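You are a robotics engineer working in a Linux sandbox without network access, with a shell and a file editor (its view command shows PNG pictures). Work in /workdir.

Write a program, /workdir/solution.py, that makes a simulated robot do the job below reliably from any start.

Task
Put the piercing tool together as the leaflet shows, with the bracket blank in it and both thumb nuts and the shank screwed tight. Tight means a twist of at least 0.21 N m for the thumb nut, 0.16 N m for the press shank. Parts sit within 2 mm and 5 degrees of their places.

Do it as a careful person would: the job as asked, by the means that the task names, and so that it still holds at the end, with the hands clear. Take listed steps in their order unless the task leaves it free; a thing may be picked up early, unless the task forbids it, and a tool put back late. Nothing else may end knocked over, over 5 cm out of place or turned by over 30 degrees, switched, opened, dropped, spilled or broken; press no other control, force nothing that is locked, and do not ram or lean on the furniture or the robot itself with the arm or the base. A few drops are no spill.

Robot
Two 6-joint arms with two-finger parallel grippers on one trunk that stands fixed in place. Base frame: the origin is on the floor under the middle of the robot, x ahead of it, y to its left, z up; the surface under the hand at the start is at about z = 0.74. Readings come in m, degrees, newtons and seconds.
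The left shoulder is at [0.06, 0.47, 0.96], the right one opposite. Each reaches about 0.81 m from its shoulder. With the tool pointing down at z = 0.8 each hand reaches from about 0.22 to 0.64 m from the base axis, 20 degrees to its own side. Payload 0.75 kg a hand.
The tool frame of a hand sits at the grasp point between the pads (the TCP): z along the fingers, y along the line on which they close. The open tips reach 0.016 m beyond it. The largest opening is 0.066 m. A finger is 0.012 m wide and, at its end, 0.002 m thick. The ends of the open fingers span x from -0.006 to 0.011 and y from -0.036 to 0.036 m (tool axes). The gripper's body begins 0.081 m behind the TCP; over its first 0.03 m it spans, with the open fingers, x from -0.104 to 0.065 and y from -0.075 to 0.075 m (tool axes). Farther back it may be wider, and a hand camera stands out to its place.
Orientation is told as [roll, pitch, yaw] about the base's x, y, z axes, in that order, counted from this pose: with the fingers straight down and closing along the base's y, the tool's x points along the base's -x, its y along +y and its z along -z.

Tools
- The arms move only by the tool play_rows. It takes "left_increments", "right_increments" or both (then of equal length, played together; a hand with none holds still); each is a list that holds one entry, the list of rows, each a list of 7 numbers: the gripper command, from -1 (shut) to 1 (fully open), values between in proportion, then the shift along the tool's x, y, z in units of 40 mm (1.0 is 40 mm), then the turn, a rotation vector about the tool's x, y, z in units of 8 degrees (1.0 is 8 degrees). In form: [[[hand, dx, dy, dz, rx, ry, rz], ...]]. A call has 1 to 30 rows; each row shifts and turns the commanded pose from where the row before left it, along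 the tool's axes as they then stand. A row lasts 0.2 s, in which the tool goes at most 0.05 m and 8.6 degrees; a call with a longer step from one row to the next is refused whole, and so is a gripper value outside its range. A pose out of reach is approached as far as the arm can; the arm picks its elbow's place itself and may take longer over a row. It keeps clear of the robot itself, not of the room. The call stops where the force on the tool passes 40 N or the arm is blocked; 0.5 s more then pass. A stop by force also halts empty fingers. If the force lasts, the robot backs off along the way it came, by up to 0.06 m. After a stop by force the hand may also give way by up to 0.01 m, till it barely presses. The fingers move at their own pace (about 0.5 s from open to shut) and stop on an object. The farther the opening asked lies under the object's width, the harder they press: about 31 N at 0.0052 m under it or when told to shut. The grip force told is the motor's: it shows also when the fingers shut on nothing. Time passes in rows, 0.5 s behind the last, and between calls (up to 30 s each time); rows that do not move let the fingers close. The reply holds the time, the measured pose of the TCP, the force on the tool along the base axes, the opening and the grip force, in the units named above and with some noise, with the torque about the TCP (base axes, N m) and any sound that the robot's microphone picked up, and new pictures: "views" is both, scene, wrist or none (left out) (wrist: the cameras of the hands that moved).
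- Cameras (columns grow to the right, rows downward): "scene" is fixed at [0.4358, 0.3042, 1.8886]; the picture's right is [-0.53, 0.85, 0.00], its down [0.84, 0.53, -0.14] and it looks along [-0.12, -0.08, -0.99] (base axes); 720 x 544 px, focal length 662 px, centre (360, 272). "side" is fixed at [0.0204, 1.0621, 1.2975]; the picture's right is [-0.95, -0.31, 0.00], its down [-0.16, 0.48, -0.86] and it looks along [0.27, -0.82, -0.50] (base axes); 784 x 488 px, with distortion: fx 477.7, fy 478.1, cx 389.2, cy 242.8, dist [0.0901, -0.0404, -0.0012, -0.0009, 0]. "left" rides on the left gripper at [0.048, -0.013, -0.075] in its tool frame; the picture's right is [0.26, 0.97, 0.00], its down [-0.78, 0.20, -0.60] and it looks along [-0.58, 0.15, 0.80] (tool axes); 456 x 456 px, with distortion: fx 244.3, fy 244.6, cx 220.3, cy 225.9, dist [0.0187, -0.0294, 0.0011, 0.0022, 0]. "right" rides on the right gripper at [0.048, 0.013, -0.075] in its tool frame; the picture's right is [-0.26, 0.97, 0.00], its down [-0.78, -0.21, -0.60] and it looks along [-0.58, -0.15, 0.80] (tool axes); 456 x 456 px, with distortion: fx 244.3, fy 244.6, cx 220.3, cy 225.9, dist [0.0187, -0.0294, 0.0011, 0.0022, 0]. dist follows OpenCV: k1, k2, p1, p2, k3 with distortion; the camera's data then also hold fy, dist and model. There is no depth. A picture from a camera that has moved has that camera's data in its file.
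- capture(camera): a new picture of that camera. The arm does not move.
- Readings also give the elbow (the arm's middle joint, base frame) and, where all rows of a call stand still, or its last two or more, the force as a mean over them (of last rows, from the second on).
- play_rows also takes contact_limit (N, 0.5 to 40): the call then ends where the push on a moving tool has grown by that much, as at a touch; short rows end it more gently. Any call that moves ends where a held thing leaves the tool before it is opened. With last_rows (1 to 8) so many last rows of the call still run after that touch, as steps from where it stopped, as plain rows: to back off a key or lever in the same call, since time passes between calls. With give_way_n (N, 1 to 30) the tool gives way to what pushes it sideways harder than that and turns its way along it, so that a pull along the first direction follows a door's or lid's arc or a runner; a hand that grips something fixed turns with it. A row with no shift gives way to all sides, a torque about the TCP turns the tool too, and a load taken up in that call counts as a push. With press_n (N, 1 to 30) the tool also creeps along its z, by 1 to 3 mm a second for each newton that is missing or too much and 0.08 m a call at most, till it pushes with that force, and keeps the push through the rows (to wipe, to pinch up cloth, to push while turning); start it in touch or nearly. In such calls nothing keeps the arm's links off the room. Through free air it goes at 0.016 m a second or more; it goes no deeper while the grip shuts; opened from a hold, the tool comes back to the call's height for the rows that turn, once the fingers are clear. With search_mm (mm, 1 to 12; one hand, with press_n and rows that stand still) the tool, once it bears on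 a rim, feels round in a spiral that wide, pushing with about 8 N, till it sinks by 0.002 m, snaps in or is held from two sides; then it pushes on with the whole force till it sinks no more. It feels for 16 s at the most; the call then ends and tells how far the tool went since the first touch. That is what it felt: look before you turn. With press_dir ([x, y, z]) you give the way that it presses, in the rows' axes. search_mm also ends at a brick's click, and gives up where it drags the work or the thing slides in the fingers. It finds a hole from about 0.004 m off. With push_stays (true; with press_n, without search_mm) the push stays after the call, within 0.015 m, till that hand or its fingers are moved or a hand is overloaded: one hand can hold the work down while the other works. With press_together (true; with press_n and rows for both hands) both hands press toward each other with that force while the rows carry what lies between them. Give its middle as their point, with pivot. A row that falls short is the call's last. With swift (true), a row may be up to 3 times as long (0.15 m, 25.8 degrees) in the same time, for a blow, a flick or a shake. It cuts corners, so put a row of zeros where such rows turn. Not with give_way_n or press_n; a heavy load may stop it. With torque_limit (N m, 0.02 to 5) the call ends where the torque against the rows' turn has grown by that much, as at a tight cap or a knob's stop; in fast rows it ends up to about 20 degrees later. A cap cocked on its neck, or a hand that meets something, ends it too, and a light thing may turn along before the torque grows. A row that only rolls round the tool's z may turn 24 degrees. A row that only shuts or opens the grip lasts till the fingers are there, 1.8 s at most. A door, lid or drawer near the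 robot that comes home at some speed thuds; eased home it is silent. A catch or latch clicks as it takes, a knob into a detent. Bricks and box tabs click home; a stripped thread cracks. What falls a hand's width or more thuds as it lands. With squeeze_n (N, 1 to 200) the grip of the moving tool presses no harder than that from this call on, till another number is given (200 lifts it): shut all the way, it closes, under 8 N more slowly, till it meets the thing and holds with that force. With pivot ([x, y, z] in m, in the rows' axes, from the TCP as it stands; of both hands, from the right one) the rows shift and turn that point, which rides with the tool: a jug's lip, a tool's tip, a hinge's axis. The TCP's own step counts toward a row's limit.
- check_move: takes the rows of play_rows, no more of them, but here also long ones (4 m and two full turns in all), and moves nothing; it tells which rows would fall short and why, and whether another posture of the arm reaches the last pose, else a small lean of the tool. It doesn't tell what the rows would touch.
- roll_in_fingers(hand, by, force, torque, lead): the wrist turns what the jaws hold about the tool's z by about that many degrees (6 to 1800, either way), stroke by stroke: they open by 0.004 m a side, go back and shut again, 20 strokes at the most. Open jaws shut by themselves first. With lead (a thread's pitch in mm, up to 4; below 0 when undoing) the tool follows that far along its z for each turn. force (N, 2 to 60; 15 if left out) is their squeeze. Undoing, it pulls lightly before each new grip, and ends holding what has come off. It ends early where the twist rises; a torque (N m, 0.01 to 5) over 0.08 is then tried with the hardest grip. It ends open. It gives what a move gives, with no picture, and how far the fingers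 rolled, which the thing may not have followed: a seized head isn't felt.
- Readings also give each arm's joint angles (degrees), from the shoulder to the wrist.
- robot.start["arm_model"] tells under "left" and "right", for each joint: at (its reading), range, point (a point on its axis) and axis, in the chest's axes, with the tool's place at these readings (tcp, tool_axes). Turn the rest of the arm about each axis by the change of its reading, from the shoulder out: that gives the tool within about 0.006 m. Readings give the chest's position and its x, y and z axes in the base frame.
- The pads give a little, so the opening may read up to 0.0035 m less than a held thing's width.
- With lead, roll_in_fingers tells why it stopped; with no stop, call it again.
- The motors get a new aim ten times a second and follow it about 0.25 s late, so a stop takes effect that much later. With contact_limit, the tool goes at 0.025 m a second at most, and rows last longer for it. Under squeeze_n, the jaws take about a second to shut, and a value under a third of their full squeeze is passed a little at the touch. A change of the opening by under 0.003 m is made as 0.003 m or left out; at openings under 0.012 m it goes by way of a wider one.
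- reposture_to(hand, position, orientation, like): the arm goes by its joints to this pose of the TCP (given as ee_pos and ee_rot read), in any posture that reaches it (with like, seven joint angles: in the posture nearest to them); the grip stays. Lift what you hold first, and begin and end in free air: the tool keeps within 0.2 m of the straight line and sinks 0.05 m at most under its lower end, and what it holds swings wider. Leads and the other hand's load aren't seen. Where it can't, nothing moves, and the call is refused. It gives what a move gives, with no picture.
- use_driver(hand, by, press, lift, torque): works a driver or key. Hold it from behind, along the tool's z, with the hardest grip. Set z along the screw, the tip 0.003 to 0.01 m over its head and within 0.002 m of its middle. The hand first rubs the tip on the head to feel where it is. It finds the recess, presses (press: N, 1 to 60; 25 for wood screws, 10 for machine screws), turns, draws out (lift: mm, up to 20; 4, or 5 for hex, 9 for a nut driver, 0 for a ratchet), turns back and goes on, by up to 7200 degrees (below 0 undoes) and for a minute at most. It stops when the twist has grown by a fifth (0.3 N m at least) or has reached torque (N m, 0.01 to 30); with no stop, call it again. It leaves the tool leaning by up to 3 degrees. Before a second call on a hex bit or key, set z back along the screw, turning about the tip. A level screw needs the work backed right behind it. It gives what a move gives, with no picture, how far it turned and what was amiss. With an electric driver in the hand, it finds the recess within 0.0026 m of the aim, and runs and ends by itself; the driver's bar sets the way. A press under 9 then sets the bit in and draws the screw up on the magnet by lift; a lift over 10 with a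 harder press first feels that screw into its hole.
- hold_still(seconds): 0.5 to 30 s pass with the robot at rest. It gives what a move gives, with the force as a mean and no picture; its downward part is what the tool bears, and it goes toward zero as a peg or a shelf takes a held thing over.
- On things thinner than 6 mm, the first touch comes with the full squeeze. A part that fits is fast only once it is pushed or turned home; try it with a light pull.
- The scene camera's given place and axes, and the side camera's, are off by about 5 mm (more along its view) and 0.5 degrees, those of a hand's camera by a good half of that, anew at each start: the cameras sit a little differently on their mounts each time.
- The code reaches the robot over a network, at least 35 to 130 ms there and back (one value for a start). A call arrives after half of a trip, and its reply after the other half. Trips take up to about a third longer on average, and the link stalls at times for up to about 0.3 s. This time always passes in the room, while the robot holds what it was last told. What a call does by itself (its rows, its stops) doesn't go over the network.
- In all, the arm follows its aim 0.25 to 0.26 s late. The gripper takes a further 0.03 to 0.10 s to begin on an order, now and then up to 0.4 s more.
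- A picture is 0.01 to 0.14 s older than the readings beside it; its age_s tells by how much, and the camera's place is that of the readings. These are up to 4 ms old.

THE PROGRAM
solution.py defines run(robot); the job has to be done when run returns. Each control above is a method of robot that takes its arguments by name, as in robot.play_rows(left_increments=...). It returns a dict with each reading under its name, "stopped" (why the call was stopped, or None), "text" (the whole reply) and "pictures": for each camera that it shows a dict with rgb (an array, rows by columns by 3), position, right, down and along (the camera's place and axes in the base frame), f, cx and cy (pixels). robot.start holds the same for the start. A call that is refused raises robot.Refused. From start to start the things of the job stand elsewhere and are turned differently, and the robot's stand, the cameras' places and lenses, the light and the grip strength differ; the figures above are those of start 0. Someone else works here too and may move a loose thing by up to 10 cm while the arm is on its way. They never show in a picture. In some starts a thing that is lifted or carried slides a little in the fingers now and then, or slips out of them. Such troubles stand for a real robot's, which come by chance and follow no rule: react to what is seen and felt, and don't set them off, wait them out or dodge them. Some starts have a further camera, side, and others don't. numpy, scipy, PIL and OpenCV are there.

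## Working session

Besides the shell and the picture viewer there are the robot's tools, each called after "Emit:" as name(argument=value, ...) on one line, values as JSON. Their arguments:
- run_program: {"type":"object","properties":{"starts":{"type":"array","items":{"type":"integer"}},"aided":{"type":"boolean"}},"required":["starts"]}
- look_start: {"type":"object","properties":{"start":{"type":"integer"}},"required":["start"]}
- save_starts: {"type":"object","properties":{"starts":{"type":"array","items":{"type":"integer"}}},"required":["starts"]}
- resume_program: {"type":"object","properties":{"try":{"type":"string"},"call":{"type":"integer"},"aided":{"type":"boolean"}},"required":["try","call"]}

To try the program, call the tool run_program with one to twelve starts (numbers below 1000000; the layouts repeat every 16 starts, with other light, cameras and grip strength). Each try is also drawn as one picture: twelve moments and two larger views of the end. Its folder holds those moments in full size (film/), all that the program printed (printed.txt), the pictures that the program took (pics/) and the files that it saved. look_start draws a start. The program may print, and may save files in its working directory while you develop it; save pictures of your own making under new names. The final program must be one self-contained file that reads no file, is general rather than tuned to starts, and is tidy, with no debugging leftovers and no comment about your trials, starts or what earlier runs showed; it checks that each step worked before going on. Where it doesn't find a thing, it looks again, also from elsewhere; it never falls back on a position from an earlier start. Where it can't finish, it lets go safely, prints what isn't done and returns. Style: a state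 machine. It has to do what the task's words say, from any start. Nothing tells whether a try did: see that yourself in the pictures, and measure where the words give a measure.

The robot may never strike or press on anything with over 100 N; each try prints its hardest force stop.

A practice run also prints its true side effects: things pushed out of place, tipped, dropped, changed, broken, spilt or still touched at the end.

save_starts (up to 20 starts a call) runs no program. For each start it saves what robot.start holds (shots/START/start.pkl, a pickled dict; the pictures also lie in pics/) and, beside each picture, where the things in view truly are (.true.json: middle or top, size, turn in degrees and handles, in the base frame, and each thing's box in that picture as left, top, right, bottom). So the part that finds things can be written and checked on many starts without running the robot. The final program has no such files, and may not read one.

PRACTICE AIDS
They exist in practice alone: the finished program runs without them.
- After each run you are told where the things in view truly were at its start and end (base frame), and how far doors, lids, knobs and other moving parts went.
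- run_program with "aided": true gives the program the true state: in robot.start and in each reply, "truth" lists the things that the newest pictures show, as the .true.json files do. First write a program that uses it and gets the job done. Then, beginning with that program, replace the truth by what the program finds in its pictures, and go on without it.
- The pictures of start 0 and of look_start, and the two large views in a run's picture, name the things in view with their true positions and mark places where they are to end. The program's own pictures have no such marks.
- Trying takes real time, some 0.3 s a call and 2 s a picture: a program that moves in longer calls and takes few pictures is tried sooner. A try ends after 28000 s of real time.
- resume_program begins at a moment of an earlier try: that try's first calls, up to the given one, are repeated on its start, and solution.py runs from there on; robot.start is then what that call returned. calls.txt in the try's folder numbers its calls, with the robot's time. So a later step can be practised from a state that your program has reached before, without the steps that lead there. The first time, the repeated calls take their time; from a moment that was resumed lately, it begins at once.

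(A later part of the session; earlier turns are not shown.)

```bash
cd /workdir && cat src/s60*.py
```

```text
# ------------------------------------------------------------------ what is on the table

WALL = Shape(500).box(0, 100, -1500, 1500, 0, 1500)
PLAINLY_SEEN, FAIRLY_SEEN = 0.66, 0.44  # of an outline
WORK_AREA = ((MAP_POINTS[..., 0] > 0.19) & (MAP_POINTS[..., 0] < 0.74) & (MAP_POINTS[..., 1] > -0.44)
             & (MAP_POINTS[..., 1] < 0.72))


class Thing(Frame):
    def __init__(self, room, kind, rest, place, shift, turn):
        super().__init__(room, np.eye(4), np.zeros((6, 6)))
        self.kind = kind
        self.lay(room, rest, place, shift, turn)

    def lay(self, room, rest, place, shift, turn):
        """It rests on the table, within about shift (mm) and turn (degrees) of the place."""
        T = rest.at(*place)
        spread = spread_of(np.array([shift, shift, 0.15]), np.array([0.05, 0.05, turn if rest.period else 0]))
        self.put(room, T, carried_spread(lever(T[:3, 3] - [*place[:2], TABLE]), spread))
        self.rest, self.examined = rest, False

    @property
    def fallen(self):
        return self.rest not in self.kind.rests

    @property
    def place(self):
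        return self.rest.place_of(self.pose)

    @property
    def middle(self):
        return carry(self.pose, self.kind.shape.middle)

    def doubt(self, other):
        """The standard deviation of its position relative to another frame."""
        return np.sqrt(np.trace(carried_spread(self.seen_from(other)[1][:3], self.belief.spread)))


def guesses_about(thing):
    """The kinds, rests and places that a thing on the table may truly have."""
    for kind in KINDS[3:]:
        if kind.colour == thing.kind.colour and 0.45 < kind.shape.radius / thing.kind.shape.radius < 2.2:
            stride = 30 * DEG if kind.shape.radius < SMALL else np.pi
            for rest in kind.rests:
                for yaw in thing.place[2] + (wrapped(np.arange(0, rest.period - DEG, stride), rest.period) if rest.period else np.zeros(1)):
                    yield kind, rest, (*(thing.middle - carry(rest.at(0, 0, yaw), kind.shape.middle))[:2], yaw)


class View:
    """A picture with the camera that took it; it holds as long as that camera stays where it is."""

    def __init__(self, bench, camera, picture):
        self.bench, self.belief, self.camera, self.picture = bench, bench.belief, camera, picture
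        self.hand = camera.parent if isinstance(camera.parent, Hand) else None
        self.fingers = [(finger_shape(self.hand.opening), self.hand.pose, 1.5 * MM)] if self.hand else []

    def _hiding(self, bodies):
        def hidden(points):
            found = np.zeros(len(points), bool)
            for shape, T, margin in bodies:
                change = inverse(T) @ camera
                ahead = np.nonzero(~found)[0]
                found[ahead] = shape.hides(carry(change, points[ahead]), change[:3, 3], margin)
            return found

        camera = self.camera.pose
        return hidden

    def _in_front_of(self, thing):
        """The bodies that may hide a part of the thing."""
        eye, bodies = self.camera.pose[:3, 3], self.fingers + self.bench.robot_bodies(self.hand)
        ray = thing.middle - eye
        for other in self.bench.things:
            way = other.middle - eye
            apart = length(way - ray * np.clip(way @ ray / (ray @ ray), 0, 1))
            if other is not thing and apart < other.kind.shape.radius + thing.kind.shape.radius:
                bodies.append((other.kind.shape, other.pose, -0.7 * MM))
        return bodies

    def fit(self, thing, jump=0, stand_in_for=None):
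        """The thing's outline, sought as far away as it is in doubt or may have jumped (in its parent's axes)."""
        expected, rows = thing.seen_from(self.camera)
        turned = axes_change(self.camera.pose[:3, :3].T @ thing.parent.pose[:3, :3])
        spread = carried_spread(rows, self.belief.spread) + thing.kind.roughness
        wide = spread + carried_spread(turned, jump + np.zeros((6, 6)))
        outline = fit_outline(self.picture, thing.kind.shape, expected, wide, self._hiding(self._in_front_of(stand_in_for or thing)))
        if outline:
            outline.jumped = self._evidence(outline, wide) - self._evidence(outline, spread) > 4
        return outline

    @staticmethod
    def _evidence(outline, spread):
        mix = np.eye(6) + spread @ outline.information
        return 0.5 * (outline.pull @ np.linalg.solve(mix, spread @ outline.pull) - np.linalg.slogdet(mix)[1])

    def accept(self, frame, outline, roughness, alone=False):
        blur = np.linalg.inv(np.eye(6) + outline.information @ roughness)
        self.belief.update(frame.seen_from(self.camera)[1], blur @ outline.information, blur @ outline.pull, frame if alone else None)

    def observe(self, thing, jump=0, least_share=0.0):
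        """Improves the belief by this sight of the thing: True if it was seen, False if missed, None if out of view."""
        outline, least_share = self.fit(thing, jump), max(least_share, thing.kind.least_share)
        if outline is None:
            return None
        if outline.share < least_share:
            return False
        if outline.jumped:
            unmoved = self.fit(thing)
            if unmoved and unmoved.share >= least_share and unmoved.explained > outline.explained - 8:
                outline = unmoved
            else:
                thing.loosen(jump)
        self.accept(thing, outline, thing.kind.roughness)
        return True

    def shows_bore(self, seat):
        """Whether the dark bore of a bush is where it is when that sits home; its rim alone looks like that of the empty seat."""
        grid = np.arange(-30, 31) * 0.25 * MM
        face = np.dstack([*np.meshgrid(grid, grid), np.full((61, 61), BUSH.shape.corners[:, 2].max())])
        light = np.log(self.picture.sample(self.picture.tones[..., 0], self.picture.project(carry(inverse(self.camera.pose) @ seat, face))) + 8)
        light, steps = cv2.blur(light, (7, 7)), np.round(ring(0, 0, 0, 18, 10)[:, :2]).astype(int)
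        contrast = np.min([np.roll(light, step, (0, 1)) for step in steps], 0) - light
        return contrast[np.hypot(*np.meshgrid(grid, grid)) < 1.3 * MM].max() > 0.8

    def observe_fingers(self):
        """Learns how the camera sits on the hand."""
        fingers, roughness = Frame(self.hand, np.eye(4), np.zeros((6, 6))), spread_of(0.15, 0.1)
        expected, rows = fingers.seen_from(self.camera)
        outline = fit_outline(self.picture, self.fingers[0][0], expected,
                              carried_spread(rows, self.belief.spread) + roughness, self._hiding([]))
        if outline and outline.share > 0.5:
            self.accept(fingers, outline, roughness)
        self.belief.remove(fingers)


class Bench:
    """All that the program knows: the hands, the things and the bare parts of the table."""

    def __init__(self, robot):
        self.robot, self.belief = robot, Belief()
        self.room = Room(self.belief)
        self.hands = [Hand(robot, side, self.belief) for side in SIDES]
        self.scene_camera = Frame(self.room, Picture(robot.start["pictures"]["scene"]).told_pose, spread_of(6, 0.5))
        self.cameras = [(camera, camera.local, self.belief.spread_of(camera)) for camera in [self.scene_camera] + [hand.camera for hand in self.hands]]
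        self.things = []
        self.clear_map()

    def clear_map(self):
        """Drops what was believed about the table's top and the loose things on it."""
        for thing in self.loose():
            self.forget(thing)
        self.top = np.zeros(MAP_SIZE, bool)
        self.unseen = WORK_AREA.copy()
        self.strange = np.zeros(MAP_SIZE, bool)

    def start_afresh(self):
        """Drops all that was believed about the things and about the errors of arms and cameras."""
        for thing in list(self.things):
            self.forget(thing)
        for hand in self.hands:
            hand.unlearn()
        for camera, mount, spread in self.cameras:
            camera.put(camera.parent, mount, spread)
        self.clear_map()

    def first(self, kind):
        return next((thing for thing in self.things if thing.kind is kind), None)

    def fitted(self, kind):
        base = self.first(BASE)
        return base if kind is BASE else next(thing for thing in self.things if thing.kind is kind and thing.parent is base)

    def seat_of(self, step):
        base = self.first(BASE)
        host = next((thing for thing in self.things if thing.kind is step.host and thing.parent is base), None)
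        return host.pose @ step.seat if host else base.pose @ step.place

    def loose(self):
        return [thing for thing in self.things if thing.parent is self.room and thing.kind not in (BASE, LEAFLET)]

    def odd_spots(self):
        """Where the largest patches are that nothing known explains."""
        odd = cv2.morphologyEx((self.strange & WORK_AREA).astype(np.uint8), cv2.MORPH_OPEN, disc(2 * MM))
        return [middle for _, middle in patches(odd)[:4]]

    def forget(self, thing):
        self.things.remove(thing)
        self.belief.remove(thing)

    def robot_bodies(self, but=None):
        return [(TRUNK, np.eye(4), 8 * MM)] + [(arm_shape(hand.side, hand.true_joints), np.eye(4), 8 * MM)
                                               for hand in self.hands if hand is not but]

    def obstacles(self, but=None, steps=()):
        """What a hand has to keep clear of, now or when those steps are done too."""
        widths = self.top.sum(1)
        far_edge = MAP_POINTS[widths > widths.max() / 3, 0, 0].max(initial=0.66) - 8 * MM
        bodies = [(TRUNK, np.eye(4), 0.0), (WALL, pose(p=(far_edge, 0, 0)), 0.0)]
        bodies += [(step.kind.shape, self.first(BASE).pose @ step.place, 0.0) for step in steps]
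        for thing in self.things:
            if thing is not but and not isinstance(thing.parent, Hand):
                margin = 10 * MM if thing.kind is LEAFLET else 2 * MM if thing in self.loose() else 0.0
                bodies.append((thing.kind.shape, thing.pose, margin))
        return Obstacles(bodies)

    def note_touch(self, thing, host, gap):
        """The held thing is felt to rest on the host, though it was believed to be gap over it."""
        information = np.array([[1 / (0.5 * MM) ** 2]])
        self.belief.update(thing.seen_from(host)[1][2:3], information, -gap * information[0])

    def look(self, hand):
        return View(self, hand.camera, hand.capture())

    def look_from_above(self):
        return View(self, self.scene_camera, Picture(self.robot.capture(camera="scene")["pictures"]["scene"]))

    def survey(self, view):
        """Forgets the loose things that are seen to be gone and notes what else the view shows on the table."""
        if not self.first(BASE):  # what was taken for loose things may be bits of it
            for thing in self.loose():
                self.forget(thing)
        loose = self.loose()
        screens = self.robot_bodies(view.hand) + [(shape, T, 12 * MM) for shape, T, _ in view.fingers]
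        screens += [(thing.kind.shape, thing.pose, 14 * MM if thing.kind is LEAFLET else 4 * MM)
                    for thing in self.things if thing not in loose]
        table = TableView(view.picture, view.camera.pose, screens)
        free = table.known.copy()
        for thing in loose:
            shape, reach = thing.kind.shape, 4 * MM + 2 * thing.doubt(view.camera)
            if table.shows(shape, thing.pose) and table.bare(shape, thing.pose, reach):
                self.forget(thing)
            else:
                free &= ~table.silhouette(shape, thing.pose, reach)
        once = [kind for kind in (BASE, LEAFLET) if self.first(kind)]
        for find in table.search([kind for kind in KINDS if kind not in once], free):
            thing = self._note(find, table, view)
            if self._confirmed(view, thing):
                free &= ~table.silhouette(find.kind.shape, find.pose, 8 * MM)
            else:
                self.forget(thing)
        self.top |= table.top
        self.unseen &= ~table.in_sight
        self.strange = np.where(table.known, free & (table.matter > 0.5), self.strange)

    def _note(self, find, table, view):
        kind, (x, y, yaw) = find.kind, find.place
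        if kind in TWINS:
            kind = TOP_PLATE if table.lightness(kind.shape, find.pose) > 0.18 else PUNCH_PLATE
        if kind is BASE:
            yaw = wrapped(yaw + 90 * DEG, np.pi) - 90 * DEG
        turn = np.clip(2.5 * MM / kind.shape.radius / DEG, 2, 7)
        thing = Thing(self.room, kind, kind.rests[find.kind.rests.index(find.rest)], (x, y, yaw), 3.5, turn)
        self.things.append(thing)
        if kind in (BASE, LEAFLET):  # these are found while the cameras' errors are still unknown
            shift = np.hypot(8, thing.doubt(view.camera) / MM)
            thing.lay(self.room, thing.rest, thing.place, shift, shift / 6)
        return thing

    def _confirmed(self, view, thing):
        """Whether the edges in the picture bear out a new find, as far as the view can tell."""
        if thing.kind is BASE:
            return view.observe(thing, least_share=PLAINLY_SEEN)
        return not view.hand or thing.kind.shape.radius > SMALL or self._identify(view, thing, FAIRLY_SEEN)

    def _identify(self, view, thing, least_share):
        """Tells what a loose thing is and how it rests, of all that is alike from afar; returns whether any of that fits."""
        rivals = []
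        for kind, rest, place in guesses_about(thing):
            rival = Thing(self.room, kind, rest, place, 4, 5)
            outline = view.fit(rival, stand_in_for=thing)
            self.belief.remove(rival)
            if outline and outline.share > max(kind.least_share, least_share if rest is thing.rest else 0.5):
                rivals.append((outline.worth, kind, rest, rest.place_of(view.camera.pose @ outline.pose)))
        if rivals:
            _, thing.kind, rest, place = max(rivals, key=lambda rival: rival[0])
            thing.lay(self.room, rest, place, 2, 3)
        return bool(rivals)

    def examine(self, view, thing):
        """Takes a close look at a loose thing; returns whether it was seen there."""
        if not thing.examined:
            self._identify(view, thing, 0)
        thing.examined = bool(view.observe(thing, spread_of(np.array([4, 4, 0]), np.array([0, 0, 4 * (thing.rest.period > 0)]))))
        return thing.examined
```

```bash
cd /workdir && sed -n 1,330p src/s80*.py
```

```text
# ------------------------------------------------------------------ the job

PLATE_PLAY = spread_of(np.array([0.25, 0.25, 0]), np.array([0, 0, 0.2]))
SLIP = spread_of(np.array([2.5, 0.1, 3]), np.array([0.5, 7, 0.5]))
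LEEWAY = 4.5 * MM  # a part that is in its guide keeps the hand nearer than this to its line
STIFF = 0.15  # N m: more than a free thread reads
SINGLE_MARGIN, MEDIAN_MARGIN = 0.075, 0.04  # N m: what friction and noise may add to one stroke's twist, and to the median of many
MOST_CREEP = 6 * MM
MOST_TRIES, MOST_MISSES, MOST_STROKES, MOST_STIFF_STROKES, MOST_EARLY_CARRIES = 20, 12, 80, 12, 10


class Job:
    """The state machine: each state is a method that returns the next state, or None at the end."""

    def __init__(self, robot):
        self.bench = Bench(robot)
        self.steps = list(STEPS)
        self.ready = self.giving_up = self.fell = False
        self.leg = self.spin = self.shift = self.angle = self.earlier = self.suspected = None
        self.early_carries = 0
        self.begin_step()

    def begin_step(self):
        self.tries = self.searches = self.vain_looks = self.strokes = 0
        self.failures, self.misses, self.spots, self.peaks = [], [], [], []
        self.placed = None

    def advance(self, state):
        try:
            return state()
        except Exception as trouble:  # a refused call or a failed computation, too, must not leave a part in the air
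            print("Trouble:", trouble)
            self.tries += 1
            if state in (self.pick, self.take, self.slide, self.set_down):
                self.failures.append(self.leg.tool)
            return self.recover if self.tries < MOST_TRIES + 4 else self.report

    # ---- looking around

    def clear_view(self, outward=90 * DEG):
        for hand in self.bench.hands:
            park(self.bench, hand, outward)
            if hand.grip < 1:
                hand.set_opening(WIDEST)
        return self.bench.look_from_above()

    def look_at(self, hand, point, distance, shunned=(), slant=0.0):
        """Takes the hand's camera to a view of the point, the other hand out of the way; None if it cannot get there."""
        T = viewpoint(self.bench, hand, point, distance, shunned, slant)
        if T is None:
            return None
        for other in self.bench.hands:
            if other is not hand:
                park(self.bench, other)
        travel(self.bench, hand, T)
        return self.bench.look(hand)

    def survey_from_near(self, point, distance, doubtful=()):
        """Notes what a hand's camera shows round the point; the doubtful things there are found anew."""
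        bench = self.bench
        view = self.look_at(bench.hands[0 if point[1] > 0 else 1], point, distance)
        if view:
            for thing in list(bench.things):
                if thing in doubtful:
                    bench.forget(thing)
                elif thing.kind is BASE or thing in bench.loose() and length(thing.middle - point) < thing.kind.shape.radius + 40 * MM:
                    view.observe(thing)
            bench.survey(view)

    def sweep(self, distance, sought=None):
        """Looks with the hands' cameras at the parts of the table that count as unseen, till the sought kind turns up."""
        bench, tried, close = self.bench, np.zeros(MAP_SIZE, bool), distance < 0.3
        for _ in range(14):
            unseen = bench.unseen & ~tried & (cv2.dilate(bench.top.astype(np.uint8), disc(30 * MM)) > 0)
            for kind, margin in ((BASE, 10 * MM), (LEAFLET, 15 * MM)):
                if bench.first(kind):
                    unseen &= ~footprint(bench.first(kind), margin if close else 45 * MM)
            unseen = cv2.morphologyEx(unseen.astype(np.uint8), cv2.MORPH_OPEN, disc(10 * MM))
            area = unseen * cv2.GaussianBlur(unseen.astype(np.float32), (0, 0), 30) * (2 * np.pi * (30 * CELL) ** 2)
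            if area.max() < (0.0002 if close else 0.002) or (sought and any(thing.kind is sought for thing in bench.things if thing.parent is bench.room)):
                break
            point = MAP_POINTS[np.unravel_index(area.argmax(), MAP_SIZE)].astype(float)
            tried |= np.linalg.norm(MAP_POINTS - point, axis=2) < 60 * MM
            self.survey_from_near(point, distance)

    def find_base(self):
        """Finds the base and the leaflet: from above, with the arms in one stance after another, else with the hands' cameras."""
        bench = self.bench
        for outward in (90 * DEG, 20 * DEG, 55 * DEG):
            view = self.clear_view(outward)
            bench.start_afresh()
            bench.survey(view)
            if bench.first(BASE):
                break
        for kind in (LEAFLET, BASE):
            if not bench.first(kind):
                bench.unseen = WORK_AREA.copy()
                self.sweep((0.4, 0.33, 0.46)[self.tries % 3], kind)
        if not bench.first(BASE):
            raise Trouble("the base is not in sight")
        return self.calibrate

    def calibrate(self):
        """Learns the errors of the arms and their cameras from several sights of the base."""
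        bench, base = self.bench, self.bench.first(BASE)
        for hand in reversed(bench.hands):
            poses, sights = [], 0
            for distance in (0.3, 0.26, 0.22, 0.28, 0.24):
                view = sights < 3 and self.look_at(hand, base.middle, distance + 0.015 * (self.tries % 3), poses)
                if view:
                    poses.append(hand.pose)
                    view.observe_fingers()
                    if view.observe(base, least_share=PLAINLY_SEEN):
                        sights += 1
                        if bench.first(LEAFLET):
                            view.observe(bench.first(LEAFLET))
            if sights < 2:
                raise Trouble("the " + hand.side + " camera does not see the base where it should")
        return self.take_stock

    def take_stock(self):
        bench = self.bench
        view = self.clear_view()
        view.observe(bench.first(BASE))
        bench.clear_map()
        bench.survey(view)
        self.sweep(0.3)
        if any(self.surplus(step.kind) < 0 for step in self.steps if step.kind not in TWINS):
            self.look_again([thing for thing in bench.loose() if self.surplus(thing.kind) > 0 and thing.kind.shape.radius < SMALL], 0.22)
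        self.ready = True
        self.begin_step()
        return self.choose

    def surplus(self, kind):
        """How many more of the kind are thought to lie on the table than are still needed."""
        return sum(thing.kind is kind for thing in self.bench.loose()) - sum(step.kind is kind for step in self.steps)

    def look_again(self, doubtful, distance, sought=None):
        """Looks from straight above at each odd patch and each doubtful thing, then at what was hidden, till the sought kind turns up."""
        bench, known = self.bench, list(self.bench.things)
        points = bench.odd_spots() + [thing.middle for thing in doubtful]
        while points:
            point, points = points[0], [other for other in points if length(other - points[0]) > 40 * MM]
            self.survey_from_near(point, distance, [thing for thing in doubtful if length(thing.middle - point) <= 40 * MM])
            if any(thing.kind is sought and thing not in known for thing in bench.things):
                return
        self.sweep(distance, sought)

    def search(self):
        """Looks for a missing part: at odd patches, among the spare things, among all that it may be taken for, then everywhere."""
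        bench, kind = self.bench, self.steps[0].kind
        doubtful = [thing for thing in bench.loose() if thing.kind.shape.radius < 2.5 * kind.shape.radius]
        spare = [thing for thing in doubtful if self.surplus(thing.kind) > 0 and thing.kind is not BLOCK]
        for thing in spare:
            if TWINS.get(thing.kind) is kind and not thing.examined:
                thing.kind, thing.rest = kind, kind.rests[0]
                return self.choose
        alike = [thing for thing in spare if thing.kind.colour == kind.colour and not thing.examined]
        for spot in bench.odd_spots() + [thing.middle for thing in alike] if kind.round and len(self.spots) < 4 else []:
            if all(length(spot - other) > 20 * MM for other in self.spots):
                self.spots.append(spot)
                for thing in alike:
                    if length(thing.middle - spot) < 30 * MM:
                        bench.forget(thing)
                self.suspected = kind, hidden_poses(bench, kind, spot)
                return self.look_closely if self.suspected[1] else self.search
        self.searches += 1
        if self.searches > 4:
            return self.give_up
        if self.searches > 2:
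            bench.unseen, self.spots = WORK_AREA.copy(), []
        again = [thing for thing in bench.loose() if thing.kind is kind or thing in (spare if self.searches == 1 else doubtful)]
        self.look_again(again, (0.2, 0.18, 0.27, 0.22)[self.searches - 1] + 0.9 * kind.shape.radius, kind)
        return self.choose

    def look_closely(self):
        """Looks from three sides at where a lost part is suspected, and keeps the pose that the views bear out best."""
        bench, (kind, starts), poses = self.bench, self.suspected, []
        guesses = [Guess(bench, kind, *start) for start in starts]
        middle, radius = np.mean([guess.middle for guess in guesses], 0), kind.shape.radius
        first, second = bench.hands if (middle[1] > 0) == (self.vain_looks != 2 or bool(self.spots)) else bench.hands[::-1]
        try:
            for hand, slant in ((first, 15), (first, 35), (first, 35), (second, 15), (second, 35), (second, 35)):
                view = len(poses) < 3 and self.look_at(hand, middle, 0.14 + radius, poses, slant * DEG)
                if view:
                    poses.append(hand.pose)
                    self.watch_tool(view)
                    for guess in guesses:
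                        guess.weigh(view)
                    guesses.sort(key=lambda guess: -guess.worth)
                    while len(guesses) > 60 // len(poses):
                        bench.belief.remove(guesses.pop())
            if guesses[0].borne_out:
                guesses.pop(0).adopt(bench)
                self.vain_looks = 0
        finally:
            for guess in guesses:
                bench.belief.remove(guess)
        return self.choose

    # ---- getting a part

    def choose(self):
        if not self.steps:
            return self.finish
        bench, step = self.bench, self.steps[0]
        if self.tries >= MOST_TRIES:
            return self.give_up
        view = self.clear_view()
        lost = not (self.leg and self.leg.thing in bench.things or any(thing.fallen for thing in bench.loose()))
        if lost and self.earlier and self.vain_looks < 2:
            self.vain_looks += 1
            self.suspected = self.earlier[0], fallen_poses(bench, view, *self.earlier)
            if self.suspected[1]:
                return self.look_closely
        bench.survey(view)
        self.leg = self.early_leg()
        if self.leg:
            self.early_carries += 1
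        else:
            legs = [Planner(bench, thing, step, self.failures).first_leg() for thing in bench.loose() if thing.kind is step.kind]
            self.leg = min(filter(None, legs), key=lambda leg: (not leg.thing.fallen, leg.cost), default=None)
            self.tries += bool(legs)
        if self.leg and not (self.earlier and self.earlier[0] is self.leg.thing.kind):
            self.earlier = self.leg.thing.kind, view.picture
        return self.pick if self.leg else self.search

    def early_leg(self):
        """A carry that takes a later step's part out of a place where the growing tool would bar the way to it."""
        for thing in self.bench.loose() if self.early_carries < MOST_EARLY_CARRIES else []:
            due = next((k for k, step in enumerate(self.steps) if step.kind is thing.kind), 0)
            leg = due and Planner(self.bench, thing, self.steps[due], self.failures, self.steps[:due]).early_leg()
            if leg:
                return leg
        return None

    def pick(self):
        bench, leg = self.bench, self.leg
        hand, thing, grip = leg.hand, leg.thing, leg.grip
        expected, kind = leg.tool, thing.kind
        travel(bench, hand, raised(expected, LOOK_RISE))
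        view = bench.look(hand)
        view.observe(bench.first(BASE))
        near = [other for other in bench.loose() if length(other.middle - thing.middle) < other.kind.shape.radius + 90 * MM]
        if not bench.examine(view, thing):
            self.failures.append(expected)
            for other in near:
                if other is thing or not other.examined and view.observe(other) is False:
                    bench.forget(other)
            bench.survey(view)
            return self.choose
        for other in near:
            if other is not thing:
                view.observe(other)
        if (thing.kind is not kind or length(between(expected, leg.tool)[3:]) > 30 * DEG
                or np.isinf(Planner(bench, thing, self.steps[0]).table_costs(hand.side, leg.tool[None], grip)[0])):
            return self.choose
        hand.set_opening(grip.to_take + 3 * MM * bool(leg.skew))
        above = raised(leg.tool, 20 * MM)
        glide(hand, above)
        if not settle(hand, above, 2 * MM) and miss(hand, above)[2] < -2.5 * MM:
            return self.let_be
        return self.slide if isinstance(grip, Press) else self.take

    def take(self):
        hand, thing, grip = self.leg.hand, self.leg.thing, self.leg.grip
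        if lower(hand, self.leg.tool, 10 * MM, 5) < 3 * MM and self.bench.look(hand).observe(thing):
            settle(hand, raised(self.leg.tool, -0.5 * MM), 1.2 * MM, 1.2 * MM)
            hand.set_opening(0)
            if hand.grips(grip.width):
                self.take_into_hand()
                return self.drag if grip is thing.kind.ends else self.lift
            hand.set_opening(grip.to_take + 3 * MM * bool(self.leg.skew))
        return self.let_be

    def let_be(self):
        """Draws back from a part that the fingers did not get round."""
        hand, thing = self.leg.hand, self.leg.thing
        self.failures.append(self.leg.tool)
        hand.bias = np.zeros(6)
        glide(hand, raised(hand.pose, LOOK_RISE))
        if thing.fallen:
            self.bench.forget(thing)
        else:
            thing.lay(self.bench.room, thing.rest, thing.place, 4, 5)
        return self.choose

    def slide(self):
        """Presses the fingertips on a part that no grip can get at, and slides it into the open."""
        bench, leg = self.bench, self.leg
        hand, thing = leg.hand, leg.thing
        bench.look(hand).observe(thing)
        settle(hand, raised(leg.tool, 5 * MM), 0.8 * MM, 2 * MM)
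        way = way_into_the_open(bench, hand, thing)
        lower(hand, raised(leg.tool, -9 * MM), 3 * MM, 3)
        pressing = raised(hand.pose, -4 * hand.softness())
        hand.follow([hand.reading_at(shifted(pressing, share * way)) for share in np.linspace(0, 1, 8)], 3 * MM)
        hand.bias = np.zeros(6)
        glide(hand, raised(hand.pose, LOOK_RISE))
        hand.set_opening(WIDEST)
        bench.forget(thing)
        bench.survey(bench.look(hand))
        return self.choose

    def take_into_hand(self):
        """The fingers have shut: they have centred the part and laid it square to themselves."""
        leg = self.leg
        hand, thing, spot = leg.hand, leg.thing, carry(leg.grasp, leg.grip.pad)
        local = thing.seen_from(hand)[0] @ leg.spin
        R = rot_exp(np.cross(local[:3, :3] @ leg.grasp[:3, 1], [0, 1, 0])) @ local[:3, :3]
        local = pose(R, carry(local, spot) * [1, 0, 1] - R @ spot)
        thing.put(hand, local, carried_spread(lever(local[:3, 3] - leg.grip.pad), spread_of(np.array([0.6, 0.3, 0.6]), np.array([1, 2, 1]))))
        hand.hold(thing)
        self.vain_looks = 0

    def watch_held(self, view):
        """Sees how the part now sits in the fingers."""
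        thing = view.hand.held
        if view.hand.empty:
            raise Trouble("the " + thing.kind.name + " has left the fingers")
        pivot = lever(thing.local[:3, 3] - self.leg.grip.pad)
        thing.loosen(carried_spread(pivot, spread_of(0.05, 0.15)))
        return any(view.observe(thing, carried_spread(pivot, scale * SLIP)) for scale in (1, 6))

    def drag(self):
        hand, thing = self.leg.hand, self.leg.thing
        drag_nearer(self.bench, hand, shoulder_load(hand.joints, hand.payload) - 1.5)
        thing.lay(self.bench.room, thing.rest, thing.place, 4, 5)
        self.let_go(35 * MM)
        return self.choose
```

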